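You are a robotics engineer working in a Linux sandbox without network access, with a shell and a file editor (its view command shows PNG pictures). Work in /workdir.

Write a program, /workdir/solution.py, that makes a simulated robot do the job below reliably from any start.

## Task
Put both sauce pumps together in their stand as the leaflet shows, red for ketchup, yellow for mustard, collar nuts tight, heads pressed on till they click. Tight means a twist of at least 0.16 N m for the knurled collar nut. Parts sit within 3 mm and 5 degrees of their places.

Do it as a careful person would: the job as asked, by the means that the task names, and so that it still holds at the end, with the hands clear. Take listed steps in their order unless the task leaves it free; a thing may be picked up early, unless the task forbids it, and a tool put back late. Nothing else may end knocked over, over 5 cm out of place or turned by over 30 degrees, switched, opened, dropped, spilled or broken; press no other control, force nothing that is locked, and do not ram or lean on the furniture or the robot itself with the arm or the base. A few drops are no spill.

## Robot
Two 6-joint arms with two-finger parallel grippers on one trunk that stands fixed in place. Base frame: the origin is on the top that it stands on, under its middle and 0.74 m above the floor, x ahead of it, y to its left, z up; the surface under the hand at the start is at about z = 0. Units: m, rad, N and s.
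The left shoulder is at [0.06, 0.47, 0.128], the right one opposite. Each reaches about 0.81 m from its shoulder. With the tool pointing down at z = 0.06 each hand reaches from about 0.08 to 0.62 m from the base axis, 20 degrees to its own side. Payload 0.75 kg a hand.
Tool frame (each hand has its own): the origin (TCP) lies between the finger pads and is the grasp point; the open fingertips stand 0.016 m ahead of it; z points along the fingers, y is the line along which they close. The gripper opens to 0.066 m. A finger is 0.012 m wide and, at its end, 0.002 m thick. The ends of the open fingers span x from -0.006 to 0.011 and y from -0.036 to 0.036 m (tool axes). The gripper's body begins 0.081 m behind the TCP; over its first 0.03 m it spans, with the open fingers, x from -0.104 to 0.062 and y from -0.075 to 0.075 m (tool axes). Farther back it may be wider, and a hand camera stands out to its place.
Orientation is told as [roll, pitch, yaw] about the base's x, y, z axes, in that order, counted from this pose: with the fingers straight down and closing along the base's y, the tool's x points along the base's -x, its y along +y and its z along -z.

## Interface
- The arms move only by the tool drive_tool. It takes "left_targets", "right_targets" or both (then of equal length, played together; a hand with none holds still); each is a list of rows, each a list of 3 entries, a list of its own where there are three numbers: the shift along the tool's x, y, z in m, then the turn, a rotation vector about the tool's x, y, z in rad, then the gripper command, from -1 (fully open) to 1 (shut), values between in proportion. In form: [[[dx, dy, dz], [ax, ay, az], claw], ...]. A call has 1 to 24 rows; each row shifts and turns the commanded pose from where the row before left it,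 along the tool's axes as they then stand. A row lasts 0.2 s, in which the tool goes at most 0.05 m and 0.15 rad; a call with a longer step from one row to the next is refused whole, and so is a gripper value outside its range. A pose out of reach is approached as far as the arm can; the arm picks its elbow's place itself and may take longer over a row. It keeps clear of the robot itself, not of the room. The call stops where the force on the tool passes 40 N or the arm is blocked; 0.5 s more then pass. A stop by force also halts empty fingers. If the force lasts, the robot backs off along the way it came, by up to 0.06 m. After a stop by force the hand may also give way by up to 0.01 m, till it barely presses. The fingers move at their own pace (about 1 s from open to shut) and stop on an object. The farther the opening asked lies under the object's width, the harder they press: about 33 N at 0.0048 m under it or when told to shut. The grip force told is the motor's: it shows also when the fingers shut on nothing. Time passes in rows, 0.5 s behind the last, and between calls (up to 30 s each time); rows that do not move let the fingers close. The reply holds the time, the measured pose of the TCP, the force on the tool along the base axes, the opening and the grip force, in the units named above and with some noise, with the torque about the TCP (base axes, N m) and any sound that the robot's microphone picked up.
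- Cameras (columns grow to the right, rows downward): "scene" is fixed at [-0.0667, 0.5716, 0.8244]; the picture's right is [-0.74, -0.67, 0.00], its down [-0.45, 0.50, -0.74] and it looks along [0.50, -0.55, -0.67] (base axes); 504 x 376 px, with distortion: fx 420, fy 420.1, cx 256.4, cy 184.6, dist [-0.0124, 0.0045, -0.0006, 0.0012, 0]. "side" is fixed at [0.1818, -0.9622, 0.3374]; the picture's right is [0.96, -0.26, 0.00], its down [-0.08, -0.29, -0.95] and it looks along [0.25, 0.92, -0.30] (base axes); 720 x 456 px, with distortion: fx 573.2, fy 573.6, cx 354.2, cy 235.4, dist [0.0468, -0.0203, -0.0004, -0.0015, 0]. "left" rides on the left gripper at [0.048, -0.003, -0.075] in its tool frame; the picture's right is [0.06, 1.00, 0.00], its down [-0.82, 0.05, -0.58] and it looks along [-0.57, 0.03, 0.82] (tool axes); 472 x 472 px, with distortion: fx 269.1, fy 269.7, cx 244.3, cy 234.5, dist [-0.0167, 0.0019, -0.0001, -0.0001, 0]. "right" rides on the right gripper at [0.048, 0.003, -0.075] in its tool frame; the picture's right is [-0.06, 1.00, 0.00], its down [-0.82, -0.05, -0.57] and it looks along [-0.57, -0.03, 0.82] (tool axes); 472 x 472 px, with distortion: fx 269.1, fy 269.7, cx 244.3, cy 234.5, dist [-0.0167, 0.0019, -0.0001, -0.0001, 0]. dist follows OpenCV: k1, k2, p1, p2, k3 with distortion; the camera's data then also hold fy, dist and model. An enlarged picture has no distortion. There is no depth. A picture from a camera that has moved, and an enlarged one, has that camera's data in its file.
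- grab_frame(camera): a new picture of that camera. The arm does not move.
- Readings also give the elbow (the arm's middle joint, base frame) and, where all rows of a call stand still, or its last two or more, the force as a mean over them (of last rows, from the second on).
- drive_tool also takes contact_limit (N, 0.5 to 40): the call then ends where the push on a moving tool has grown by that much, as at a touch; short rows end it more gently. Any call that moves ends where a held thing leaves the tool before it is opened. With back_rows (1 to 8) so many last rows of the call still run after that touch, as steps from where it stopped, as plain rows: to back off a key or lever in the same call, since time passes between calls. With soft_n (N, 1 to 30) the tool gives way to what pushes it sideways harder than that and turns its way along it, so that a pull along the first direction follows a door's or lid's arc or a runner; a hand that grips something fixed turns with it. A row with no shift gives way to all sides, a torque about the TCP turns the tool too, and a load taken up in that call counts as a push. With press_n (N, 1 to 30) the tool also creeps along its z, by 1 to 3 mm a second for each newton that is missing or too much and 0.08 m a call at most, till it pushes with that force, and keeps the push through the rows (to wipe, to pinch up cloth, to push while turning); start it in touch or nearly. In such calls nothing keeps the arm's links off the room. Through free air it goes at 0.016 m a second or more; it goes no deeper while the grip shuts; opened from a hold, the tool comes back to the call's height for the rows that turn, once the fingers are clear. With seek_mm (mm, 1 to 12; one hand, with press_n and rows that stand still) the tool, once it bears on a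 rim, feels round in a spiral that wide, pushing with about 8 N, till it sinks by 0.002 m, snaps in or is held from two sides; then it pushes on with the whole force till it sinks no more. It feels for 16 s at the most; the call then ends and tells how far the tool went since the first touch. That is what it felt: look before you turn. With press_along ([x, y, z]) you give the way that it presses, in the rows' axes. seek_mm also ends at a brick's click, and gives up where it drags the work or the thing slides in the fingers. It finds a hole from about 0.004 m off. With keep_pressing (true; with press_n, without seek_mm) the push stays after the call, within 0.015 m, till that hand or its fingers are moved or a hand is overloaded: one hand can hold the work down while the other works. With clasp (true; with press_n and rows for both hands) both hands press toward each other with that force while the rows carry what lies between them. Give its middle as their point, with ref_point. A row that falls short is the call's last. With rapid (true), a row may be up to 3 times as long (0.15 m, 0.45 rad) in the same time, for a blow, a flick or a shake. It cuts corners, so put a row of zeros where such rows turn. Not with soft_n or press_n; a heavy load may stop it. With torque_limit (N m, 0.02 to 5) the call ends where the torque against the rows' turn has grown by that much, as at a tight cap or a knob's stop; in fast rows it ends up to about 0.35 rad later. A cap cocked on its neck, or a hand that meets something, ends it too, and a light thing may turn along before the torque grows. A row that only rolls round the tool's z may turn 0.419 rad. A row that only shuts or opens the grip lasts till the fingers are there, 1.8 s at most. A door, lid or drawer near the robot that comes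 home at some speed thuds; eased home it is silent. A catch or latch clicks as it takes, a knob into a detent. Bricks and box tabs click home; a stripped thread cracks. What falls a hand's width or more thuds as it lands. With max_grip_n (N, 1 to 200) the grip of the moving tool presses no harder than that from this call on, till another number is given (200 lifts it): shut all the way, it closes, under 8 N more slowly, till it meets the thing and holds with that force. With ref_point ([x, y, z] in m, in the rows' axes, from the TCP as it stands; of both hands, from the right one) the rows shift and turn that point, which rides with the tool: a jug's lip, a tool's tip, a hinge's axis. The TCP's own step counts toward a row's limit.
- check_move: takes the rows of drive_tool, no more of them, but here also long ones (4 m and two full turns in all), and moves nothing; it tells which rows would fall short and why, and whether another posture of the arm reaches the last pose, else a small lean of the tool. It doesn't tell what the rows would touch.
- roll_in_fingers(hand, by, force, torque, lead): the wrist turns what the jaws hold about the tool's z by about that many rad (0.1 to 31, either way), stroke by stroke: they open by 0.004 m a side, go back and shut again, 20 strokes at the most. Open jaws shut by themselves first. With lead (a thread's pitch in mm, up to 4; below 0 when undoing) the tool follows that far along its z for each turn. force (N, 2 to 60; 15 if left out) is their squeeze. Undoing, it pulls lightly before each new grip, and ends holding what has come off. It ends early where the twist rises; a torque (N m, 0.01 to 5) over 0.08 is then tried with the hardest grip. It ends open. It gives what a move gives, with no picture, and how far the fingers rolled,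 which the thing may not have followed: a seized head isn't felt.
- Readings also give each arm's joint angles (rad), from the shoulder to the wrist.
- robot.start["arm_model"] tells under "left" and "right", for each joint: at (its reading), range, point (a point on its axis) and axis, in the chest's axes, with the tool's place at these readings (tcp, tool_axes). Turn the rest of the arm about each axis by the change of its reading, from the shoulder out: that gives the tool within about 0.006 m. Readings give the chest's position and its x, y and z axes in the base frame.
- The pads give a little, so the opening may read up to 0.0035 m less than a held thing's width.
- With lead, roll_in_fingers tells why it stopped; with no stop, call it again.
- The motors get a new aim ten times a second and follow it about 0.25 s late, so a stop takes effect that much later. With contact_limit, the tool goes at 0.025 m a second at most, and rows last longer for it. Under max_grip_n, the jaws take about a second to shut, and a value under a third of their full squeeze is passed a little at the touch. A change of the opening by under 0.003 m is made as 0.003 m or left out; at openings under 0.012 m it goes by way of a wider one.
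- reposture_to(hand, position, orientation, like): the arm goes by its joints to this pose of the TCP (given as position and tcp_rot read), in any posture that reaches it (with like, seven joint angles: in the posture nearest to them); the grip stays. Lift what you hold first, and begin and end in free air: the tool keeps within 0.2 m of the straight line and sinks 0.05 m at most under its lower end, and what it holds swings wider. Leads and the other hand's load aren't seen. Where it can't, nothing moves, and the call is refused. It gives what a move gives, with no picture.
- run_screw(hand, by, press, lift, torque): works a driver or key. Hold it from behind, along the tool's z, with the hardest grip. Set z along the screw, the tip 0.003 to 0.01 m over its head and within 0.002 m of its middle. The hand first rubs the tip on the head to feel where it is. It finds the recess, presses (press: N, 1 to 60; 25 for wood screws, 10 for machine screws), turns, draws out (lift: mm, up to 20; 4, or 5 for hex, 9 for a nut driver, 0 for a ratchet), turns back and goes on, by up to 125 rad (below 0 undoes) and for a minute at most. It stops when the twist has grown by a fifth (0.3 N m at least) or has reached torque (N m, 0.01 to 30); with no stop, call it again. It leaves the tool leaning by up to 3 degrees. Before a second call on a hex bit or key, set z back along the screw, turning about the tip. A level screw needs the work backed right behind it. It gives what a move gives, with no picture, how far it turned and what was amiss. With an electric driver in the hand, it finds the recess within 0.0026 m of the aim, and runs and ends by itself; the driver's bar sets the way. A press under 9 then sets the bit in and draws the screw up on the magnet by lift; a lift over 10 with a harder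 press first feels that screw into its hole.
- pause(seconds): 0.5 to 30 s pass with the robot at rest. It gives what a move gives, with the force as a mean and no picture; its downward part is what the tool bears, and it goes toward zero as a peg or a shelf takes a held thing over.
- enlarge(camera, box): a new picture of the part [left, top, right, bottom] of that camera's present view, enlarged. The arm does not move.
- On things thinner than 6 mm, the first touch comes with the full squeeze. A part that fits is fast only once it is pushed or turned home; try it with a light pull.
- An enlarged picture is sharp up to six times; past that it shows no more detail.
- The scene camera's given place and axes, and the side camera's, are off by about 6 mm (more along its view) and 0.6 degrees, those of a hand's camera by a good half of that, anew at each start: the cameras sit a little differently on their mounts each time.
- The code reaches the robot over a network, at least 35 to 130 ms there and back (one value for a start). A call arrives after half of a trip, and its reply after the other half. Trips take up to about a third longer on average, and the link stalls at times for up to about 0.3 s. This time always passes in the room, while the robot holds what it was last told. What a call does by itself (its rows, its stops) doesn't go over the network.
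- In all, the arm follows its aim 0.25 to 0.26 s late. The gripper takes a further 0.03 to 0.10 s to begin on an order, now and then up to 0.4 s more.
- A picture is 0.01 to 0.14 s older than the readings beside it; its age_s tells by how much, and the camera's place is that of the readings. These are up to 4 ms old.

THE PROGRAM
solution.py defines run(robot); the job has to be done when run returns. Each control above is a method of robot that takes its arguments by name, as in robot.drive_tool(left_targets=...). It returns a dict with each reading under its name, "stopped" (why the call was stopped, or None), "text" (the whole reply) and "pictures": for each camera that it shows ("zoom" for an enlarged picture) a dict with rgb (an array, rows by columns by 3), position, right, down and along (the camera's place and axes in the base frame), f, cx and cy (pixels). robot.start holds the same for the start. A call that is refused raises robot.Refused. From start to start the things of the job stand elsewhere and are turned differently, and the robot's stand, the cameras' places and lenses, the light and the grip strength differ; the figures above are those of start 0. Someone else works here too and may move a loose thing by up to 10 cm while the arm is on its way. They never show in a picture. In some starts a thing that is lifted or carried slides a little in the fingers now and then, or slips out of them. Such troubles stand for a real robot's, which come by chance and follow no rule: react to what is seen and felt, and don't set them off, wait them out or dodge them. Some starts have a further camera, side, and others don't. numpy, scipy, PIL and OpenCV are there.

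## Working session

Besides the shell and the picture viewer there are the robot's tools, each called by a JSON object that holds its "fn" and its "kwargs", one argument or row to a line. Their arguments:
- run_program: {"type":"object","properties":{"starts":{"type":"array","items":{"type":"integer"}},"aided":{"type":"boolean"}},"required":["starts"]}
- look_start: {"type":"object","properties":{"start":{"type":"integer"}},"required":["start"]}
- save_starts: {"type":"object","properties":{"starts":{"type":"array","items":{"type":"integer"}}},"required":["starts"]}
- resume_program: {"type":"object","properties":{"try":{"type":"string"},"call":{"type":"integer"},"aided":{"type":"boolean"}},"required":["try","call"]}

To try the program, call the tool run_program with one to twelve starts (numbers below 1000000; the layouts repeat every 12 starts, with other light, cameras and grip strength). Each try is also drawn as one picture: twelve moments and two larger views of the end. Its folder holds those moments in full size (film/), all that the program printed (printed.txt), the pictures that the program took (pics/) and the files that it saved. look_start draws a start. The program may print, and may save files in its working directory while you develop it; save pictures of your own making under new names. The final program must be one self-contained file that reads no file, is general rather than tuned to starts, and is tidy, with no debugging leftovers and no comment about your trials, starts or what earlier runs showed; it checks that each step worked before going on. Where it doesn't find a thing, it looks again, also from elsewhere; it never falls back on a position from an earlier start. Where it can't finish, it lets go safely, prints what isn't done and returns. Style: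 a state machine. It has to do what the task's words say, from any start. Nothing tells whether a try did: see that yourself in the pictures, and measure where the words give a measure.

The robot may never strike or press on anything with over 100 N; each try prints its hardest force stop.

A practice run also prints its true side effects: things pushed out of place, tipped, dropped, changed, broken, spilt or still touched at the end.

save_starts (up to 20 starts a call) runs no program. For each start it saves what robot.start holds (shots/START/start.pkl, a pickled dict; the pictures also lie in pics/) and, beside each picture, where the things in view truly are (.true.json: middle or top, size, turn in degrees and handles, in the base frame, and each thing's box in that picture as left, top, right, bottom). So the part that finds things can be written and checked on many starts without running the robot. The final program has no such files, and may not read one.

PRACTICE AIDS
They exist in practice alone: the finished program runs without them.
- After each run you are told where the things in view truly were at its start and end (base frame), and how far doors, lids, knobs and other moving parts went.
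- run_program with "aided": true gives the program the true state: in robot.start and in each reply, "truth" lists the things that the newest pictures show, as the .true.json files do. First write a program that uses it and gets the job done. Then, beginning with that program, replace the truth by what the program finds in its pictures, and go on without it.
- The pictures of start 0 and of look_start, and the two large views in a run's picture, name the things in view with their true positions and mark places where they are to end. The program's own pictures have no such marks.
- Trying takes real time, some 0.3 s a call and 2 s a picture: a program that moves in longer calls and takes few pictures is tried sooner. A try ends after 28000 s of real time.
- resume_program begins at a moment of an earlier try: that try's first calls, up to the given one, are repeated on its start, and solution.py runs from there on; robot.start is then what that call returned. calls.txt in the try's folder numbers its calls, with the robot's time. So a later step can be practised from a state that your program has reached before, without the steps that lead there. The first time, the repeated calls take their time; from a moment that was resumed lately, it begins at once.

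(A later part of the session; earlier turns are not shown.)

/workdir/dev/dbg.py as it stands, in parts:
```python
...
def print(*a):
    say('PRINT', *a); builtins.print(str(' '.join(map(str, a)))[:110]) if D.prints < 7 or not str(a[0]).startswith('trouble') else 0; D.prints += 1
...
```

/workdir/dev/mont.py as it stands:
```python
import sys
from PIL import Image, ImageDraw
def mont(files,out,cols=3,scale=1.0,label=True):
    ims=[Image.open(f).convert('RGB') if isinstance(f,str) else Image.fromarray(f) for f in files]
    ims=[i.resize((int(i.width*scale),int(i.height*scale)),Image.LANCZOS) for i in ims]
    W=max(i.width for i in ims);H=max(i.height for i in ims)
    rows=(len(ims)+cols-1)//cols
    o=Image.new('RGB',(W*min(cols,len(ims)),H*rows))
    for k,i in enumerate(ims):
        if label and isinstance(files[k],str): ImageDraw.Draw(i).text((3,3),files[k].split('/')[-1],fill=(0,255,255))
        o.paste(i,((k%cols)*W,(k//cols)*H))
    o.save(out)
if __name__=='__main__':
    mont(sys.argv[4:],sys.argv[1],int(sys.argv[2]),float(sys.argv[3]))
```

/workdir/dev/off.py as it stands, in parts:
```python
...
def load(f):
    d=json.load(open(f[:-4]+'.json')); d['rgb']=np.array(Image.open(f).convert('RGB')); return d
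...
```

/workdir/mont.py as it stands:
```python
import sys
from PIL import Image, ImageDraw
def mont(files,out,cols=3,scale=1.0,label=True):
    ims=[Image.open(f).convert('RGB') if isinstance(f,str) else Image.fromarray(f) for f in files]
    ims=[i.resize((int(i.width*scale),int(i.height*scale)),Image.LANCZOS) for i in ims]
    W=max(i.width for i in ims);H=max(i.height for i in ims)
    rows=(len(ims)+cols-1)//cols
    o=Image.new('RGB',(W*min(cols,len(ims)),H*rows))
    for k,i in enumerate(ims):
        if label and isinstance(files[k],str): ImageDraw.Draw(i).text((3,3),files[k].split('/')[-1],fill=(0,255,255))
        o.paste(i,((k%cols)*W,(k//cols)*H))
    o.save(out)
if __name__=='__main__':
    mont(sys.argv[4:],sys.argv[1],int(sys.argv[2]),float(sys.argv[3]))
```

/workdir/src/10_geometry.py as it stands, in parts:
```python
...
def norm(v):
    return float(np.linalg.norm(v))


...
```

```bash
cd /workdir && cat src/80_planner.py src/85_cell.py
```

```text
# ---------------------------------------------------------------- choosing grips and ways

class Handling(NamedTuple):
    """How one kind of part is held (mm, N, degrees)."""
    tips: float      # height of the fingertips on it
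    top: float
    width: float
    squeeze: float
    steepest: float  # most lean of the fingers
    turns: int       # ways round that are as good as each other


class Seat(NamedTuple):
    """Where one kind of part goes (mm)."""
    base: str        # what it ends in
    height: float    # and how high in that
    guide: str       # what it is lined up with on its way
    mouth: float     # the height on the guide at which the two meet
    depth: float     # how far past the mouth the hand takes it
    short: float     # how much higher it may stay
    play: float
    sway: float      # how far it may lean there, in degrees


HANDLING = {
    "jar": Handling(tips=52, top=80, width=3, squeeze=30, steepest=30, turns=4),
    "lid": Handling(tips=13, top=27, width=36, squeeze=20, steepest=30, turns=4),
    "barrel": Handling(tips=96, top=104, width=28, squeeze=25, steepest=30, turns=24),
    "ball": Handling(tips=-3, top=7, width=14, squeeze=10, steepest=60, turns=24),
    "spring": Handling(tips=38, top=56, width=19.5, squeeze=10, steepest=60, turns=24),
    "piston": Handling(tips=58, top=88, width=11.6, squeeze=20, steepest=60, turns=24),
    "nut": Handling(tips=7, top=26, width=46, squeeze=20, steepest=30, turns=24),
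    "head": Handling(tips=6, top=24, width=31.5, squeeze=25, steepest=30, turns=1),
}
SEATS = {
    "jar": Seat("stand", BAY_FLOOR, "stand", mouth=41, depth=32.5, short=3, play=0.8, sway=0.3),
    "lid": Seat("jar", 73, "jar", mouth=80, depth=7, short=2.5, play=1.0, sway=0.4),
    "barrel": Seat("lid", -63, "lid", mouth=27, depth=90, short=3, play=0.8, sway=0.5),
    "ball": Seat("barrel", 10.5, "barrel", mouth=104, depth=-9, short=4, play=0.1, sway=0),
    "spring": Seat("barrel", 4.5, "barrel", mouth=104, depth=35, short=12, play=0.1, sway=0),
    "piston": Seat("barrel", 60.5, "barrel", mouth=104, depth=43.5, short=12, play=0.3, sway=1.5),
    "nut": Seat("lid", 27, "piston", mouth=88, depth=58.5, short=5, play=0.8, sway=1.5),
    "head": Seat("piston", 82.5, "piston", mouth=88, depth=5.5, short=3, play=0.3, sway=1.5),
}
PAD, TIP, POINT = np.array([(2, 0, 10), (2.5, 0, 13), (2.8, 0, 16)]) * MM
CRUISE = 0.13


class Place(NamedTuple):
    """Where a part is set down: upright, so deep under a point of a guide, or of the table (None)."""
    guide: Thing
    mouth: np.ndarray
    depth: float

    def at(self, height=None):
        """The part's pose when it is so high over the mouth; by default, when it is all the way down."""
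        rise = Z * (-self.depth if height is None else height)
        if self.guide is None:
            return shifted(self.mouth, rise)
        square = self.guide if self.guide.kind == "jar" else self.guide.lineage()[0]
        return pose((self.guide.pose @ self.mouth)[:3, 3], square.pose[:3, :3]) @ pose(rise)


def wide(kind):
    """The opening with which the fingers go round a part."""
    return min(Arm.OPEN, (HANDLING[kind].width + 20) * MM)


def hover(kind):
    """How far above its grip the hand waits and looks."""
    return max(HANDLING[kind].top - HANDLING[kind].tips + 18, 35) * MM


def grips(kind):
    """Tool poses in the part's frame."""
    handling = HANDLING[kind]
    if kind == "jar":
        holds = [(rot(Z * k * 90 * DEG) @ Y * 36 * MM, (k + flip) * 90 * DEG) for k in range(4) for flip in (0, 2)]
    else:
        holds = [(0 * Z, k * 15 * DEG) for k in range(24) if kind != "head" or 3 <= k % 12 <= 9]
    for tilt in np.arange(0, handling.steepest + 1, 10) * DEG:
        height = handling.tips + 6 * math.cos(tilt) + 6 * math.sin(tilt)
        for point, azimuth in holds:
            axes = tool_axes(azimuth, tilt)
            yield pose(-axes @ TIP if kind == "ball" else point + Z * height * MM - axes @ PAD, axes)


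def alike(kind, in_tool):
    """The part's poses in the tool that can't be told from this one."""
    if kind == "ball":
        return [pose(in_tool[:3, 3], grip[:3, :3].T) for grip in grips(kind)]
    return [in_tool @ flat(yaw=2 * math.pi * k / HANDLING[kind].turns) for k in range(HANDLING[kind].turns)]


def gap(points, boxes):
    """The least distance from these points to these boxes, up to 5 cm; below zero inside."""
    points = points[((points > boxes[:, 0].min(0) - 0.05) & (points < boxes[:, 1].max(0) + 0.05)).all(1)]
    return float((abs(points[:, None] - boxes.mean(1)) - (boxes[:, 1] - boxes[:, 0]) / 2).max(2).min(initial=0.05))


def post(centre, *tiers):
    """Points round an upright post, given as tiers of radius and top."""
    tops = [0] + [top for _, top in tiers]
    return np.concatenate([circle(int(radius / 0.003)) * radius + (*centre[:2], z)
                           for (radius, top), low in zip(tiers, tops) for z in steps(low, top, 0.02)])


class Space:
    """What a hand, and the part that it carries, must keep clear of."""

    def __init__(self, cloud, opening, part=None, in_tool=None):
        self.cloud, self.tall = cloud, cloud[cloud[:, 2] > 0.1]
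        self.bodies = [(np.eye(4), hand_boxes(opening))]
        if part:
            self.bodies.append((in_tool, part.shape.bounds()))
        self.corners = np.concatenate([apply(frame, grid(*box.T)) for frame, boxes in self.bodies for box in boxes])

    def height(self, tool):
        return float(apply(tool, self.corners)[:, 2].min())

    def gap(self, tool):
        return min([self.height(tool)] + [gap(apply(inv(tool @ frame), self.cloud), boxes) for frame, boxes in self.bodies])

    def forearm_gap(self, arm, joints):
        elbow, wrist = arm.chain.links(joints + arm.bend(joints))[1][[2, 4]]
        along = np.clip((self.tall - elbow) @ (wrist - elbow) / norm(wrist - elbow) ** 2, 0, 1)
        return float(np.linalg.norm(self.tall - elbow - along[:, None] * (wrist - elbow), axis=1).min()) - 0.045

    def cost(self, arm, tool, rise):
        """How awkward it is to come straight down to this tool pose from so far above."""
        cost = 0.0
        for height in (rise, 0.0):
            joints = arm.joints_for(shifted(tool, Z * height))
            if joints is None:
                return math.inf
            cost += (max(0, arm.chain.stretch(joints) - 0.92) / 0.04) ** 2 + 0.1 * joints[5] ** 2 + 0.3 * joints[3] ** 2
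        least = min([self.forearm_gap(arm, joints)] + [self.gap(shifted(tool, Z * z)) for z in steps(0, rise, 0.025)])
        return cost + (max(0, 0.012 - least) / 0.005) ** 2 if least > 0.5 * MM else math.inf

    def passable(self, arm, start, end, ends, cruise, margin):
        """Whether the line between these joints keeps clear and high, the more so the farther from the way's ends."""
        count = 2 + int(abs((end - start) * (0.6, 0.6, 0.45, 0.3, 0.3, 0.15)).sum() / 0.02)
        for share in sorted(np.linspace(0, 1, count), key=lambda s: abs(s - 0.5)):
            joints = start + (end - start) * share
            tool = arm.tool_at(joints)
            aside = [(between(tool, at), least, height) for at, least, height in ends]
            clear = min([margin] + [least + 0.3 * norm(step * (1, 1, 1, 0.1, 0.1, 0.1)) for step, least, _ in aside])
            high = min([cruise] + [height + 1.5 * max(norm(step[:2]) - 0.03, 0) for step, _, height in aside])
            if self.height(tool) < high or self.gap(tool) < clear or self.forearm_gap(arm, joints) < min(clear, 0):
                return False
        return True

    def route(self, arm, goal):
        """Joint readings that lead to goal clear of everything; where it can be, higher than all loose things."""
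        start, end = arm.joints, arm.joints_for(goal)
        if end is None:
            raise NoWay(f"the {arm.side} arm can't reach there")
        ends = [(at, self.gap(at) - 2 * MM, self.height(at) - 5 * MM) for at in (arm.pose, goal)]
        random = np.random.default_rng(0)

        def stops(near):
            for _ in range(120):
                lift, back, side = random.uniform(0, 1, 3) * (0.25, 0.25, 0.2) * random.uniform(0.3, 1, 3)
                tool = arm.tool_at(near + ((start + end) / 2 - near) * random.uniform(0, 1) ** 2)
                inward = unit((arm.chain.shoulder - tool[:3, 3]) * (1, 1, 0))
                stop = arm.joints_for(shifted(tool, Z * lift + inward * back + np.cross(Z, inward) * side * random.uniform(-1, 1)))
                if stop is not None:
                    yield stop

        def length(way):
            return sum(norm(there - here) for here, there in zip([start, *way], way))

        def free(here, there):
            key = id(here), id(there), cruise, margin
            if key not in tested:
                tested[key] = self.passable(arm, here, there, ends, cruise, margin)
            return tested[key]

        early, late, tested = list(stops(start)), list(stops(end)), {}
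        ways = [[end]] + [[stop, end] for stop in early + late] + [[a, b, end] for a in early[:40] for b in late[:40]]
        ways.sort(key=lambda way: length(way) + 0.3 * len(way))
        for cruise, margin in ((CRUISE, 0.03), (0.0, 0.025), (0.0, 0.012)):
            for way in ways:
                legs = list(zip([start, *way], way))
                if all(free(*leg) for leg in [legs[0], legs[-1], *legs[1:-1]]):
                    return way
        raise NoWay(f"no clear way for the {arm.side} arm")


class Planner:
    """Chooses arm and grip for a part and, where no arm can well take it all the way, a place in between."""

    DETOUR = 12.0

    def __init__(self, cell, part, whim=0):
        """With some whim the choice differs from try to try."""
        self.cell, self.part, self.kind, self.known = cell, part, part.kind, {}
        self.whim, self.random = whim, np.random.default_rng(whim)
        self.space = Space(cell.cloud(part), wide(part.kind))

    def cost(self, arm, tool, rise):
        key = arm, rise, *np.round(tool[:3], 4).ravel()
            slant = math.acos(np.clip(-tool[2, 2], -1, 1)) / (30 * DEG if self.kind == "ball" else 15 * DEG)
            self.known[key] = 0.5 * slant ** 2 + self.space.cost(arm, tool, rise) + self.random.uniform(0, self.whim)

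    def bring(self, arm, in_tool, place):
        """The cost of setting the part down at place, and the pose in the tool to reckon with for that."""
        goal, rise = place.at(), max(place.depth, 0) + 0.02
        return min(((self.cost(arm, goal @ inv(held), rise), held) for held in alike(self.kind, in_tool)), key=first)

    def direct(self, start, place):
        """Cost, arm and grip for one move from start to place."""
        takes = [(self.cost(arm, start @ grip, hover(self.kind)), arm, grip)
                 for arm in self.cell.arms for grip in grips(self.kind)]
        best = math.inf, None, None
        for cost, arm, grip in sorted(takes, key=first):
            if cost < best[0]:
                best = min(best, (cost + self.bring(arm, inv(grip), place)[0], arm, grip), key=first)
        return best

    def spots(self, arms):
        """Free places on the table, those first that these arms reach best."""
        def ease(spot):
            tools = [(arm, pose(spot + Z * 0.08, tool_axes(heading(spot - arm.chain.shoulder)))) for arm in arms]
            return sum(min(self.cost(arm, tool, 0.05), 10) for arm, tool in tools) - 20 * room(spot)

        def room(spot):
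            return min(np.linalg.norm((self.space.cloud - spot)[:, :2], axis=1).min() - radius, 0.07)

        radius = np.linalg.norm(self.part.shape.cloud[:, :2], axis=1).max()
        free = sorted((spot for spot in self.cell.table if room(spot) > 0.025), key=ease)
        yaw = heading(self.cell.stand.pose[:3, 0])
        return [Place(None, flat(*spot, yaw), 0.0) for spot in free]

    def plan(self, place):
        """Arm, grip and place for the part's next move."""
        cost, arm, grip = self.direct(self.part.pose, place)
        options = [(cost, arm, grip, place)]
        if cost > self.DETOUR and self.kind != "ball":
            for spot in self.spots(self.cell.arms)[:4]:
                cost, arm, grip = self.direct(self.part.pose, spot)
                options.append((self.DETOUR + cost + self.direct(spot.at(), place)[0], arm, grip, spot))
        cost, *move = min(options, key=first)
        if cost == math.inf:
            raise Trouble(f"no arm can move {self.part}")
        return move

    def put_down(self, arm):
        """A place on the table for the part as this arm holds it."""
        for spot in self.spots(self.cell.arms):
            if self.bring(arm, self.part.local, spot)[0] < 3 * self.DETOUR:
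                return spot
        raise Trouble(f"no place to put {self.part} down")

    def from_above(self, axis, point, tilts):
        """Arm and tool pose (in the part's frame) that have this point of the tool on the part's axis."""
        poses = [pose(axis - axes @ point, axes) for tilt in tilts for axes in (tool_axes(k * 15 * DEG, tilt) for k in range(24))]
        cost, arm, grip = min(((self.cost(arm, self.part.pose @ grip, 0.03), arm, grip)
                               for arm in self.cell.arms for grip in poses), key=first)
        if cost == math.inf:
            raise Trouble(f"no arm reaches {self.part} from above")
        return arm, grip
# ---------------------------------------------------------------- both arms among the things

class Cell:
    """Moves the arms clear of the things and of each other, and shows them the table from many sides."""

    # Bearing from the shoulder toward the middle (degrees), distance, and the fingers' lean (degrees).
    OUTLOOKS = [(45, 0.30, 10), (78, 0.30, 10), (115, 0.22, 0), (70, 0.17, 0), (20, 0.17, 0), (10, 0.32, 10)]
    PARKED = (-15, 0.25, 0)
    ALOFT = 0.32

    def __init__(self, robot):
        self.atlas, self.things, self.table, self.out = Atlas(), [], [], None
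        self.arms = [Arm(robot, self.atlas, side) for side in ("right", "left")]
        self.eyes = Eyes(self.atlas, self.things)
        self.finder = Finder(self.eyes)
        self.stand, self.leaflet = Thing(self.atlas, "stand"), Thing(self.atlas, "leaflet")
        bases = [post(arm.chain.shoulder, (0.1, 0.02), (0.07, 0.17)) for arm in self.arms]
        self.robot_cloud = np.concatenate(bases + [post(0 * Z, (0.055, 0.09), (0.03, 0.6))])

    def cloud(self, but=None):
        return np.concatenate([apply(thing.pose, thing.shape.cloud) for thing in self.things if thing is not but] + [self.robot_cloud])

    def space(self, arm):
        return Space(self.cloud(arm.held), arm.opening, arm.held, arm.held and arm.held.local)

    def travel(self, arm, goal):
        """Takes the tool to goal; the other arm is parked first."""
        if self.out not in (None, arm):
            self.park(self.out)
        self.out = arm
        arm.drive(self.space(arm).route(arm, goal), pace=0.04)

    def park(self, arm):
        self.travel(arm, self.outlook(arm, *self.PARKED))
        self.out = None

    def rise(self, arm, least):
        """Lifts the tool straight up, so far at least and on till it is clear, as far as the arm reaches."""
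        space, goal = self.space(arm), arm.pose
        for height in np.arange(0.01, least + 0.11, 0.005):
            higher = shifted(arm.pose, Z * height)
            if arm.joints_for(higher) is None:
                break
            goal = higher
            if height >= least and space.gap(goal) > 5 * MM:
                break
        arm.move(goal, 5 * MM, 1)

    def first_free(self, arm, goals):
        """The first of these tool poses that the arm reaches with room to spare."""
        space = self.space(arm)
        return next((goal for goal in goals if arm.joints_for(goal) is not None and space.gap(goal) > 8 * MM), None)

    def outlook(self, arm, bearing, distance, tilt):
        azimuth = -math.copysign(DEG, arm.chain.shoulder[1]) * bearing
        point = arm.chain.shoulder * (1, 1, 0) + rot(Z * azimuth) @ X * distance + Z * self.ALOFT
        return pose(point, tool_axes(azimuth, tilt * DEG))

    def shoot(self, arm, goal):
        self.travel(arm, goal)
        view = arm.picture()
        return Shot(arm, arm.joints, view)

    def look_round(self):
        """Shots from above all things; they also show each camera's place on its hand."""
        shots = []
        for arm in self.arms:
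            self.rise(arm, self.ALOFT - arm.pose[2, 3])
            own = [self.shoot(arm, self.outlook(arm, *outlook)) for outlook in self.OUTLOOKS + [self.PARKED]]
            self.out = None
            self.eyes.calibrate(arm, [shot.view for shot in own])
            shots += own
        return shots

    def look_over(self, centres, height):
        """Shots from this height, each centre from two sides, by the nearer arm or the one that holds a part."""
        def lookout(arm, centre, swing, tilt):
            axes = tool_axes(heading(centre - arm.chain.shoulder) + swing, tilt)
            camera = pose(axes=axes) @ arm.mount
            ray = camera[:3, :3] @ arm.lens.rays(arm.lens.size * (0.5, 0.25))
            return pose(centre + ray * height / ray[2] - camera[:3, 3], axes)

        shots, arms = [], [arm for arm in self.arms if arm.held] or self.arms
        for arm in sorted(arms, key=lambda arm: arm is not self.out):
            for centre, swing in itertools.product(centres, (-20 * DEG, 20 * DEG)):
                if arm is min(arms, key=lambda arm: norm(centre - arm.chain.shoulder)):
                    goal = self.first_free(arm, (lookout(arm, centre, swing, tilt * DEG) for tilt in range(0, 50, 10)))
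                    with contextlib.suppress(NoWay):
                        shots += [] if goal is None else [self.shoot(arm, goal)]
        return shots

    def map_table(self):
        """Notes the points between the things as places that are surely on the table."""
        outline = cv2.convexHull(np.float32([thing.pose[:2, 3] for thing in self.things if thing is not self.leaflet]))
        points = grid(np.arange(-0.3, 0.7, 0.025), np.arange(-0.7, 0.7, 0.025), [0])
        self.table = [point for point in points if cv2.pointPolygonTest(outline, tuple(point[:2]), False) >= 0]
```

```bash
cd /workdir && cat src/90_job.py dev/dbg.py dev/lg.sh
```

```text
# ---------------------------------------------------------------- the job

COLOURS = ("red", "yellow")
ORDER = ("jar", "lid", "barrel", "ball", "spring", "piston", "nut", "head")
FASTENING = {"nut": ["tighten"], "head": ["press on"]}
RACKED = {"barrel": (-66, 5), "spring": (-16, 5), "piston": (30, 5), "ball": (74, 22)}
TWIST, PITCH, NUT_TIGHT, HEAD_HOME = 0.25, 2.6 * MM, 19 * MM, 76 * MM


class Job:
    """The state machine.  Each state does one thing, checks it and returns the next state.

    survey -> choose -> reach -> grasp -> carry -> line_up -> lower -> let_go -> verify -> choose ...
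              choose -> tighten | press -> choose,  choose -> finish
    any Trouble -> recover -> (search ->) carry | choose,  or after too many -> give_up -> finish
    """

    TRIES = 9

    def __init__(self, robot):
        self.robot, self.cell = robot, Cell(robot)
        self.parts = {(kind, colour): Thing(self.cell.atlas, kind, colour)
                      for kind in ("rack", *ORDER) for colour in COLOURS}
        for (kind, (x, z)), colour in itertools.product(RACKED.items(), COLOURS):
            self.parts[kind, colour].rest_in(self.parts["rack", colour], flat(x * MM, 0, z * MM), loose(0.5 * MM, 1 * DEG))
        self.steps = [(deed, kind, colour) for kind in ORDER for colour in COLOURS
                      for deed in ["set in"] + FASTENING.get(kind, [])]
        self.arm, self.part, self.grip, self.place, self.lost = self.cell.arms[0], None, None, None, None
        self.troubles = 0

    def run(self, state):
        while state:
            try:
                state = state()
            except (Trouble, self.robot.Refused) as trouble:
                print("trouble:", trouble)
                self.troubles += 1
                self.lost = trouble.thing if isinstance(trouble, Lost) else self.lost
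                state = self.recover if self.troubles <= self.TRIES else self.give_up

    # Finding the things.

    def survey(self):
        cell = self.cell
        wanted = [cell.stand, cell.leaflet] + [self.parts[kind, colour] for kind in ("rack", "head", "lid", "jar", "nut")
                                               for colour in COLOURS]
        shots = cell.look_round()
        for radius, count in ((0, 0), (0.19, 6), (0.36, 9), (0.1, 3), (0.28, 7)):
            middle = cell.stand.pose[:3, 3] if cell.stand in cell.things else X * 0.3
            shots = shots[-30:] + cell.look_over(middle + circle(count) * radius, 0.41)
            missing = [thing for thing in wanted if thing not in cell.things and not cell.finder.find(thing, shots)]
            if not missing:
                break
        if set(missing) - {cell.leaflet}:
            print("not found:", ", ".join(map(str, missing)))
            return self.give_up
        for kind in ("jar", "lid", "nut"):
            twins = sorted((self.parts[kind, colour] for colour in COLOURS), key=lambda part: part.seen_from(cell.stand)[0][0, 3])
            for part, colour in zip(twins, COLOURS):
                self.parts[kind, colour], part.colour = part, colour
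        cell.map_table()
        return self.choose

    def see(self, thing, *others):
        """Corrects the map from a close picture of the thing and what it rests in."""
        return self.cell.eyes.look(self.arm, [*thing.lineage(), *others], [thing, *others])

    def see_part(self):
        if not self.see(self.part)[self.part]:
            raise Lost(self.part)

    def glance(self, point):
        """Makes sure that what stands near this point has not been moved."""
        near = [thing for thing in self.cell.things if thing.parent is None and
                np.linalg.norm((apply(thing.pose, thing.shape.cloud) - point)[:, :2], axis=1).min() < 0.15]
        for thing, quality in self.cell.eyes.look(self.arm, near).items():
            if quality == 0 and self.troubles < 3 and self.see(thing)[thing] == 0:
                raise Lost(thing)

    def search(self):
        """Looks for what is lost from several sides, first where it was, then farther off."""
        finder, shots = self.cell.finder, []
        centre = self.lost.pose[:3, 3] * (1, 1, 0)
        chain = dict.fromkeys([self.lost.lineage()[0], self.lost])
        for radius, count in ((0, 1), (0.12, 4), (0.28, 6)):
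            shots += self.cell.look_over(centre + circle(count) * radius, 0.33)
            if all(finder.recheck(thing, shots) or finder.find(thing, shots, (centre, 0.16 + radius)) for thing in chain):
                self.lost = None
                return self.carry if self.arm.held else self.choose
        raise Lost(self.lost)

    # Taking a part.

    def choose(self):
        """Takes up the leaflet's next step."""
        if not self.cell.table:
            return self.survey
        if not self.steps:
            return self.finish
        deed, kind, colour = self.steps[0]
        self.part = self.parts[kind, colour]
        if deed != "set in":
            return self.tighten if deed == "tighten" else self.press
        seat = SEATS[kind]
        guide = self.parts.get((seat.guide, colour), self.cell.stand)
        place = Place(guide, self.bay() @ flat(z=seat.mouth * MM), seat.depth * MM)
        self.arm, self.grip, self.place = self.planner().plan(place)
        return self.reach

    def bay(self):
        return flat(BAY_X[self.part.colour] * MM, BAY_Y * MM) if self.part.kind == "jar" else np.eye(4)

    def planner(self):
        return Planner(self.cell, self.part, self.troubles // 2)

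    def done(self):
        self.steps.pop(0)
        self.troubles = 0
        return self.choose

    def over_part(self, height=0.0):
        return shifted(self.part.pose @ self.grip, Z * height)

    def come_over(self, opening, height):
        """Brings the open hand to this height over its grip; it looks first from above all loose things."""
        self.arm.open_to(opening)
        high = max(CRUISE + FINGER_TIP - self.over_part()[2, 3], height)
        lookout = self.cell.first_free(self.arm, map(self.over_part, steps(high, height, 0.02)))
        self.cell.travel(self.arm, self.over_part(height) if lookout is None else lookout)
        self.glance(self.part.pose[:3, 3])
        self.see_part()
        if Space(self.cell.cloud(self.part), opening).cost(self.arm, self.over_part(), height) == math.inf:
            raise Trouble(f"no room to take {self.part} this way")
        if norm(between(self.arm.pose, self.over_part(height))[:3]) > 0.015:
            self.cell.travel(self.arm, self.over_part(height))
            self.see_part()

    def reach(self):
        """Brings the open fingers round the part."""
        arm, kind = self.arm, self.part.kind
        self.come_over(wide(kind), hover(kind))
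        arm.move(self.over_part((HANDLING[kind].top - HANDLING[kind].tips + 3) * MM), 1.5 * MM, 2, PAD)
        self.see_part()
        for _ in range(3):
            arm.move(self.over_part(), 1.2 * MM, 4, PAD)
            if self.see(self.part)[self.part] == 0:
                raise Lost(self.part)
            if norm(apply(arm.pose, PAD) - apply(self.over_part(), PAD)) < 3 * MM:
                return self.grasp
        raise Trouble(f"the fingers don't get round {self.part}")

    def grasp(self):
        arm, part = self.arm, self.part
        arm.shut(HANDLING[part.kind].squeeze)
        local = inv(arm.pose) @ part.pose
        centred = nudge(local, between(local, inv(self.grip)) * (0, 1, 0, 1, 0, 1))
        for thing in part.lineage()[:-1]:
            thing.shake()
        part.settle(arm, centred, spread(1 * MM, 0.5 * MM, 1 * MM, 2 * DEG, 2 * DEG, 2 * DEG))
        arm.held, arm.heard, part.firm = part, "", False
        self.feel()
        self.cell.rise(arm, 35 * MM)
        self.watch()
        return self.carry

    def gripped(self):
        return -4.5 * MM < self.arm.opening - HANDLING[self.part.kind].width * MM < 3 * MM

    def feel(self):
        if not self.gripped():
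            raise Trouble(f"the fingers don't hold {self.part}")

    def watch(self, guide=None):
        """Sees how the part lies in the fingers, and where its guide is."""
        part = self.part
        self.feel()
        part.loosen(loose(0.5 * MM, 1.5 * DEG))
        found = self.see(guide, part) if guide else self.see(part)
        if guide and not any(found[thing] for thing in guide.lineage()):
            raise Lost(guide.lineage()[0])
        if found[part] == 0:
            part.loosen(loose(6 * MM, 12 * DEG))
            if self.see(part)[part] == 0:
                raise Trouble(f"{part} doesn't show in the fingers")

    # Setting it in.

    def over_place(self, height=None):
        return self.place.at(height) @ inv(self.part.local)

    def carry(self):
        """Takes the part over its place, a little beyond, so that the camera sees past it."""
        arm, part, planner = self.arm, self.part, self.planner()
        if planner.bring(arm, part.local, self.place)[0] == math.inf:
            self.place = planner.put_down(arm)
        part.local = planner.bring(arm, part.local, self.place)[1]
        ahead = unit(-self.over_place()[:3, 0] * (1, 1, 0))
        peeks = (shifted(self.over_place(height), ahead * far) for far in (0.03, 0.015, 0) for height in (0.04, 0.025))
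        peek = self.cell.first_free(arm, peeks)
        self.cell.travel(arm, self.over_place(0.02) if peek is None else peek)
        self.feel()
        self.glance(self.place.at()[:3, 3])
        self.watch(self.place.guide)
        return self.line_up

    def line_up(self):
        """Holds the part upright right over the mouth; after misses it tries a little beside."""
        arm, part, place = self.arm, self.part, self.place
        beside = rot(Z * 2.4 * self.troubles) @ X * min(max(self.troubles - 1, 0), 2) * 0.6 * MM
        for turn, height in enumerate([10 * MM] + [max(3 * MM, -place.depth)] * 5):
            arm.move(shifted(self.over_place(height), beside), (0.6 if turn else 1.5) * MM, 4, part.local[:3, 3])
            self.watch(place.guide)
            miss = between(shifted(place.at(), beside), part.pose)
            if turn and norm(miss[:2]) < (0.6 + 0.2 * turn) * MM and norm(miss[3:5]) < (1 + 0.3 * turn) * DEG:
                return self.let_go if part.kind == "ball" else self.lower
        raise Trouble(f"{part} doesn't come over its place")

    def lower(self):
        """Lowers the part, slowly at the mouth and at the end, till it bears on its seat."""
        arm, part, place = self.arm, self.part, self.place
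        middle = max(between(place.at(), part.pose)[2] - 15 * MM, 0)
        count = math.ceil(middle / 0.015)
        strides = [3 * MM] * 4 + [middle / max(count, 1)] * count + [3 * MM] * (1 if part.kind == "spring" else 7)
        arm.lower(self.over_place(), strides, part.local[:3, 3])
        self.shake(place.guide)
        self.watch(place.guide)
        if between(place.at(), part.pose)[2] > (SEATS[part.kind].short if place.guide else 5) * MM:
            raise Trouble(f"{part} stays too high")
        return self.let_go

    @staticmethod
    def shake(thing):
        for member in thing.lineage() if thing else []:
            member.shake()

    def seat(self, height, doubt):
        """Notes that the part now sits so high in its base."""
        part, seat = self.part, SEATS[self.part.kind]
        base = self.parts.get((seat.base, part.colour), self.cell.stand)
        home = self.bay() @ flat(z=height)
        if part.kind == "head":
            home = inv(base.pose) @ Place(base, home, 0.0).at()
        turn = 5 * DEG if part.kind == "head" else 1.2 * DEG
        part.rest_in(base, home, spread(seat.play * MM, seat.play * MM, doubt, seat.sway * DEG, seat.sway * DEG, turn))

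    def let_go(self):
        arm, part = self.arm, self.part
        arm.open_to(min(wide(part.kind), arm.opening + 12 * MM))
        arm.held = None
        if self.place.guide:
            self.seat(SEATS[part.kind].height * MM, (1.0 if part.kind in ("piston", "nut", "head") else 0.3) * MM)
        else:
            part.settle(None, flat(*part.pose[:2, 3], yaw=heading(part.pose[:3, 0])), on_table(3 * MM, 2 * DEG))
        self.cell.rise(arm, hover(part.kind))
        return self.verify

    def verify(self):
        """Sees whether the part sits as it should; ball and spring are out of sight when they do."""
        part = self.part
        if self.see(part)[part] == 0:
            raise Lost(part)
        if self.place.guide is None:
            return self.choose
        off = between(part.home, part.local)
        if abs(off[2]) > (SEATS[part.kind].short + 1) * MM or norm(off[:2]) > 4 * MM or norm(off[3:5]) > 6 * DEG:
            raise Trouble(f"{part} doesn't sit right")
        if part.kind == "head" and self.spout_off() > 3 * DEG:
            raise Trouble(f"{part} points aside")
        part.firm = True
        return self.done()

    def spout_off(self):
        return abs(heading(self.part.seen_from(self.cell.stand)[0][:3, 0]))

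    # Fastening.

    def tighten(self):
        """Screws the nut down turn by turn till it takes the twist, and sees that it has sunk."""
        nut, pad = self.part, PAD * (0.25, 0, 1)
        self.arm, self.grip = self.planner().from_above(Z * 13 * MM, pad, [0])
        arm, tight = self.arm, False
        self.come_over(Arm.OPEN, 0.03)
        for _ in range(8):
            for within in (2 * MM, 0.8 * MM):
                arm.move(Place(nut, np.eye(4), 0.0).at() @ self.grip, within, 4, pad)
                self.see_part()
            rolled, tight = arm.roll(2 * math.pi, TWIST)
            self.shake(nut.parent)
            self.seat(max(nut.local[2, 3] - rolled * PITCH / (2 * math.pi), NUT_TIGHT), 2.5 * MM)
            self.see_part()
            if tight:
                break
        sunk = nut.local[2, 3] < NUT_TIGHT + 4 * MM
        if tight and not sunk:
            arm.roll(-2 * math.pi, 2 * TWIST)
        if not (tight and sunk):
            raise Trouble(f"{nut} is not tight on its neck")
        self.seat(NUT_TIGHT, 0.5 * MM)
        self.cell.rise(arm, 0.08)
        return self.done()

    def clicked(self):
        return any(sound in arm.heard for arm in self.cell.arms for sound in ("snap", "click"))

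    def press(self):
        """Presses on the head with the shut fingertips, harder and harder, till it clicks."""
        head = self.part
        self.arm, self.grip = self.planner().from_above(Z * 24 * MM, POINT, np.array([0, 10, 20]) * DEG)
        arm = self.arm
        self.come_over(0.04, 0.02)
        arm.shut(20)
        arm.move(self.over_part(4 * MM), 1 * MM, 3, POINT)
        arm.lower(self.over_part(), [3 * MM] * 5, POINT, 2.5 * MM)
        for _ in range(20):
            if self.clicked() or arm.push(4) > 34:
                break
        arm.drive([arm.joints], learn=0.0)
        self.cell.rise(arm, 0.03)
        arm.open_to(Arm.OPEN)
        self.shake(head.parent)
        self.seat(HEAD_HOME if self.clicked() else head.home[2, 3], 2 * MM)
        self.see_part()
        if not self.clicked():
            raise Trouble(f"{head} has not clicked")
        if self.spout_off() > 5 * DEG:
            print(f"not right: {head} points {self.spout_off() / DEG:.0f} degrees aside")
        for arm in self.cell.arms:
            arm.heard = ""
        return self.done()

    # Troubles, and the end.

    def recover(self):
        """Lifts the hand clear, with the part if it still has it, and starts the step again."""
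        arm, part = self.arm, self.part
        arm.call(arm.still(1))
        if arm.held and not (self.gripped() and (part.kind != "jar" or arm.opening > 0.7 * MM or self.see(part)[part])):
            arm.held, self.lost = None, part
            part.settle(None, flat(*part.pose[:2, 3], yaw=heading(part.pose[:3, 0])), on_table(5 * MM, 10 * DEG))
            self.cell.finder.forget(part)
        if part and not arm.held:
            arm.open_to(max(arm.opening, wide(part.kind)))
        self.cell.rise(arm, 0.03)
        if self.lost and not arm.held:
            arm.open_to(Arm.OPEN)
        return self.search if self.lost else self.carry if arm.held else self.choose

    def give_up(self):
        """Sets down what the hand holds."""
        arm = self.arm
        if arm.held:
            with contextlib.suppress(Trouble, self.robot.Refused):
                self.cell.rise(arm, 0.01)
                planner = self.planner()
                self.place = planner.put_down(arm)
                arm.held.local = planner.bring(arm, arm.held.local, self.place)[1]
                self.cell.travel(arm, self.over_place(0.03))
            with contextlib.suppress(Trouble, self.robot.Refused):
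                arm.lower(arm.pose, [5 * MM] * 50)
        with contextlib.suppress(Trouble, self.robot.Refused):
            arm.open_to(min(arm.opening + 15 * MM, Arm.OPEN))
            arm.held = None
            self.cell.rise(arm, 0.06)
        return self.finish

    def finish(self):
        if self.cell.out:
            with contextlib.suppress(Trouble, self.robot.Refused):
                self.cell.park(self.cell.out)
        left = [f"{deed} {colour} {kind}" for deed, kind, colour in self.steps]
        print("not done: " + ", ".join(left) if left else "both pumps are put together")


def run(robot):
    job = Job(robot)
    job.run(job.survey)
# ---- development hooks
import pickle, time, os, sys, traceback, builtins
np.set_printoptions(precision=1, suppress=True, linewidth=200)
U6 = np.r_[[1000] * 3, [1 / DEG] * 3]
LOG = open('log.txt', 'w', buffering=1)
def say(*a): builtins.print(*a, file=LOG)
def print(*a):
    say('PRINT', *a); builtins.print(str(' '.join(map(str, a)))[:110]) if D.prints < 7 or not str(a[0]).startswith('trouble') else 0; D.prints += 1
class D: n = 0; ov = None; view = None; moves = []; calls = 0; robot = None; truth = []; known = {}; save = True; t = 0; prints = 0; quiet = False; stop = None
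def flush():
    if D.ov is not None and D.save:
        os.makedirs('ov', exist_ok=True); cv2.imwrite('ov/%04d.jpg' % D.n, D.ov[..., ::-1], [1, 80])
    D.ov = None
_init = Fit.__init__
def _fit(self, view, frame, cov, points, tangents):
    _init(self, view, frame, cov, points, tangents)
    D.last = 'n%d q%.2f b%.0f s%.1f %s' % (len(points), self.quality, self.blur, self.surprise, self.step * U6)
    if D.quiet: return
    if D.view is not view:
        flush(); D.n = D.calls; D.view = view; D.ov = cv2.resize(view.rgb, None, fx=1.3, fy=1.3, interpolation=cv2.INTER_CUBIC)
    if D.ov is not None:
        for f, c, r in ((frame, (255, 0, 255), 4), (nudge(frame, self.step), (0, 255, 255) if self.quality > Eyes.SURE else (0, 0, 255), 7)):
            for u in view.project(apply(f, points)): cv2.circle(D.ov, tuple(int(v) for v in np.round(np.clip(((u + .5) * 1.3 - .5) * 8, -1e5, 1e5))), r, c, -1, cv2.LINE_AA, 3)
Fit.__init__ = _fit
_efit = Eyes.fit
def _efit2(self, view, arm, thing):
    r = _efit(self, view, arm, thing)
    if not D.quiet: say('   fit c%d %s x%.1f %-9s' % (D.calls, arm.side[0], view.focal / 269, (thing.colour or '-')[0] + thing.kind), D.last if r[0] else 'unseen')
    return r
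Eyes.fit = _efit2
def _quiet(name):
    f = getattr(Finder, name)
    def g(self, thing, shots, *a):
        D.quiet = True; t = time.process_time()
        try: r = f(self, thing, shots, *a)
        finally: D.quiet = False
        say('  ', name, thing, len(shots), r, thing.pose[:3, 3] * 1e3, 'yaw %.0f lean %.0f cpu %.1f' % (heading(thing.pose[:3, 0]) / DEG, lean(thing.pose) / DEG, time.process_time() - t)); return r
    setattr(Finder, name, g)
_quiet('find'); _quiet('recheck')
def extra(r): return [l for l in r['text'].split('\n') if not l.startswith(('left', 'right', 'chest', 't:'))]
class Spy:
    def __init__(s, r): D.robot = s; s.r = r; s.start = r.start; s.Refused = r.Refused; s.note(r.start)
    def note(s, r):
        D.t = r.get('t', D.t)
        if r.get('truth'):
            t = r['truth']; D.truth = t['things'] if isinstance(t, dict) and 'things' in t else t
    def __getattr__(s, k):
        f = getattr(s.r, k)
        def g(**a):
            D.calls += 1; r = f(**a); s.note(r)
            if k not in ('enlarge', 'grab_frame'):
                D.moves.append((D.calls, k, {x: y for x, y in a.items() if 'targets' not in x}, {x: y for x, y in r.items() if x not in ('pictures', 'truth', 'text')}))
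                if extra(r): say('  NOTE c%d' % D.calls, extra(r))
            return r
        return g
_drive = Arm.drive
def _drive2(self, path, *a, **k):
    b = self.pose; _drive(self, path, *a, **k)
    say('    c%d %s drive%d %s miss %s F %s w %.1f' % (D.calls, self.side[0], len(path), between(b, self.tool_at(path[-1]))[:3] * 1e3, between(self.tool_at(path[-1]), self.pose)[:3] * 1e3, np.array(self.reply[self.side + '_force']), self.opening * 1e3))
Arm.drive = _drive2
_push = Arm.push
def _push2(self, f):
    r = _push(self, f); say('    c%d push F %.1f at %s' % (D.calls, r, self.pose[:3, 3] * 1e3)); return r
Arm.push = _push2
def tell(part):
    for t in D.truth:
        if t['name'].split()[-1] == part.kind and norm(np.array(t['centre'][:2]) - part.pose[:2, 3]) < .045: say('  TRUTH', t['name'], np.array(t['centre']) * 1e3, 'yaw', t.get('yaw'), 'tilt', t.get('tilt'), '| mine', part.pose[:3, 3] * 1e3, 'yaw %.1f lean %.1f' % (heading(part.pose[:3, 0]) / DEG, lean(part.pose) / DEG), 'stand', [x['yaw'] for x in D.truth if 'stand' in x['name']])
def _state(name):
    f = getattr(Job, name)
    def g(self):
        p = self.part; a = self.arm; info = ''
        if name == 'choose':
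            checkpoint(self)
            if D.stop and self.steps and self.steps[0][1] == D.stop: return self.finish
        if name in ('recover', 'search'): checkpoint(self)
        if name == 'reach': info = '%s tilt %.0f az %.0f -> %s' % (a.side, math.acos(np.clip(-self.over_part()[2, 2], -1, 1)) / DEG, heading(-self.over_part()[:3, 0]) / DEG, self.place.guide or self.place.mouth[:2, 3] * 1e3)
        if name in ('carry', 'line_up', 'lower', 'let_go'): info = 'inhand %s lean %.1f miss %s tilt %.0f' % ((part_shift(self)) * U6, lean(p.pose) / DEG, between(self.place.at(), p.pose)[:3] * 1e3, math.acos(np.clip(-a.pose[2, 2], -1, 1)) / DEG)
        say('STATE %s c%d t%.0f real%.0f cpu%.0f' % (name, D.calls, D.t, time.time() - T0, time.process_time()), '' if name == 'choose' else p, info)
        try: return f(self)
        finally:
            if name in ('verify', 'tighten', 'press'): say('  RESULT', p, p.local[:3, 3] * 1e3, 'lean %.1f' % (lean(p.local) / DEG)); tell(p)
    g.__name__ = name; setattr(Job, name, g)
def part_shift(job):
    return min((between(h, job.part.local) for h in alike(job.part.kind, inv(job.grip))), key=lambda s: norm(s[3:]) + 20 * norm(s[:3]))
for _n in 'survey search choose reach grasp carry line_up lower let_go verify tighten press recover give_up finish'.split(): _state(_n)
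class _P(pickle.Pickler):
    def persistent_id(s, o):
        if o is D.robot: return 'robot'
        if isinstance(o, type) and globals().get(o.__name__) is o: return 'class:' + o.__name__
        for k, v in SHAPES.items():
            if o is v: return 'shape:' + k
class _U(pickle.Unpickler):
    def persistent_load(s, p): return D.robot if p == 'robot' else SHAPES[p[6:]] if p.startswith('shape:') else globals()[p[6:]]
def checkpoint(job):
    for a in job.cell.arms: a.reply = {k: v for k, v in a.reply.items() if k not in ('pictures', 'truth')}
    os.makedirs('ck', exist_ok=True)
    with open('ck/%04d.pkl' % D.calls, 'wb') as f: _P(f).dump(job)
def restore(run, call):
    D.calls = call
    return _U(open('/workdir/runs/%s/ck/%04d.pkl' % (run, call), 'rb')).load()
T0 = time.time()
RESUME = None
def run(robot):
    robot = Spy(robot)
    try:
        if RESUME: job = restore(*RESUME[:2]); job.run(getattr(job, RESUME[2]))
        else: job = Job(robot); job.run(job.survey)
    except Exception: say(traceback.format_exc()); builtins.print(traceback.format_exc()[-400:])
    finally: flush(); pickle.dump(D.moves, open('moves.pkl', 'wb')); say('END c%d t%.0f real%.0f' % (D.calls, D.t, time.time() - T0))
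#!/bin/bash
# lg.sh run from to [pattern-to-drop]: log lines between calls
python3 - "$@" <<'PY'
import sys,re
run,a,b=sys.argv[1],int(sys.argv[2]),int(sys.argv[3]); drop=sys.argv[4] if len(sys.argv)>4 else None
c=0
for l in open(f'/workdir/runs/{run}/log.txt'):
    m=re.search(r'\bc(\d+)\b',l)
    if m: c=int(m.group(1))
    if a<=c<=b and not (drop and re.search(drop,l)):
        l=re.sub(r' +',' ',l.rstrip()).replace('[ ','[').replace(' ]',']').replace('. ',' ').replace('.]',']').replace("the ","").replace(" pump's","")
        print(re.sub(r' t\d+ real\d+ cpu\d+','',l)[:200])
PY
```

```bash
cd /workdir && ls runs/019_start0 runs/019_start0/film | head -40; python3 mont.py v/a.png 2 1.4 start0/pics/000_scene.png start0/pics/000_side.png; for i in 0 1 2 3 4 5 6 7 8 9 10 11; do ls shots/$i/pics | tr '\n' ' ' | grep -o side.png; echo -n "$i;"; done
```

```text
runs/019_start0:
calls.txt
ck
film
film.png
log.txt
moves.pkl
ov
pics
printed.txt
solution.py

runs/019_start0/film:
00_0s.png
01_40s.png
02_88s.png
03_125s.png
04_157s.png
05_224s.png
06_279s.png
07_387s.png
08_486s.png
09_673s.png
10_786s.png
11_904s.png
side.png
0;side.png
1;side.png
2;side.png
3;side.png
4;side.png
5;side.png
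6;side.png
7;side.png
8;side.png
9;side.png
10;side.png
11;
```

View /workdir/v/a.png

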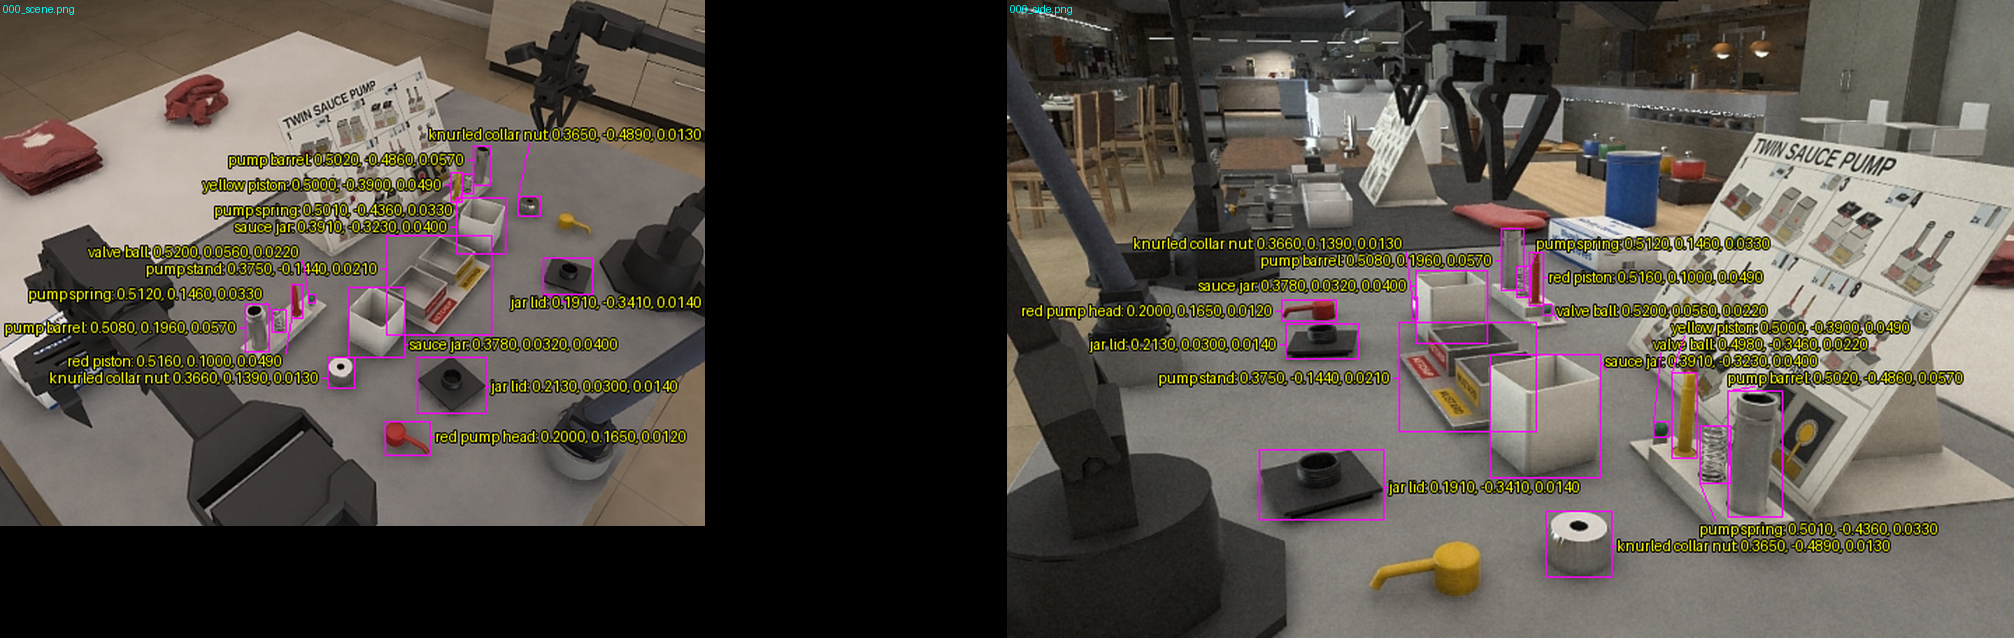

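```bash
cd /workdir && python3 - <<'E'
import json,numpy as np
np.set_printoptions(precision=2,suppress=True)
for i in range(12):
    t=json.load(open(f'shots/{i}/pics/000_scene.true.json'))['things']
    st=[x for x in t if 'stand' in x['name']]
    s=''
    for c in ('scene','side'):
        j=json.load(open(f'shots/{i}/pics/000_{c}.json'))
        s+=f" {c} {np.array(j['position'])} f{j['f']:.0f} d={np.linalg.norm(np.array(j['position'])-st[0]['centre']):.2f}"
    print(i,st[0]['centre'],st[0]['yaw'],s)
print(j.keys())
E
python3 mont.py v/a.png 4 0.8 shots/{0,1,2,3,4,5,6,7,8,9,10,11}/pics/000_scene.png; python3 mont.py v/b.png 4 0.56 shots/{0,1,2,3,4,5,6,7,8,9,10,11}/pics/000_side.png
```

```text
0 [0.375, -0.144, 0.021] -85.0  scene [-0.07  0.57  0.82] f420 d=1.16 side [ 0.18 -0.96  0.34] f573 d=0.90
1 [0.403, -0.186, 0.021] -73.0  scene [0.04 0.6  0.87] f376 d=1.21 side [ 0.03 -0.93  0.5 ] f552 d=0.96
2 [0.329, -0.189, 0.021] -109.0  scene [-0.31 -0.73  1.08] f503 d=1.35 side [-0.1  -0.93  0.41] f608 d=0.94
3 [0.163, -0.008, 0.021] -68.0  scene [-0.19  0.45  0.82] f330 d=0.99 side [ 0.72 -0.5   0.51] f622 d=0.89
4 [0.302, -0.199, 0.021] -77.0  scene [-0.12  0.62  0.78] f454 d=1.20 side [-0.02 -0.95  0.45] f579 d=0.93
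5 [0.326, -0.21, 0.021] -72.0  scene [0.02 0.62 0.85] f426 d=1.21 side [-0.03 -0.92  0.47] f576 d=0.91
6 [0.271, -0.207, 0.021] -93.0  scene [ 1.03 -0.66  1.  ] f503 d=1.32 side [-0.18  0.5   0.33] f618 d=0.89
7 [0.279, -0.183, 0.021] -85.0  scene [0.01 0.53 0.96] f480 d=1.22 side [-0.38  0.69  0.37] f622 d=1.15
8 [0.399, -0.15, 0.021] -87.0  scene [ 1.09 -0.37  0.67] f482 d=0.97 side [ 0.14 -1.3   0.61] f622 d=1.32
9 [0.357, -0.211, 0.021] -112.0  scene [-0.03  0.81  1.16] f503 d=1.58 side [ 0.78 -0.85  0.47] f606 d=0.89
10 [0.279, -0.186, 0.021] -76.0  scene [-0.49  0.81  1.48] f503 d=1.92 side [ 0.15 -0.97  0.41] f537 d=0.88
11 [0.347, -0.139, 0.021] -87.0  scene [-0.19  0.81  1.21] f503 d=1.61 side [0.16 1.05 0.38] f622 d=1.26
dict_keys(['position', 'right', 'down', 'along', 'f', 'cx', 'cy', 'fy', 'dist', 'model', 'age_s'])
```

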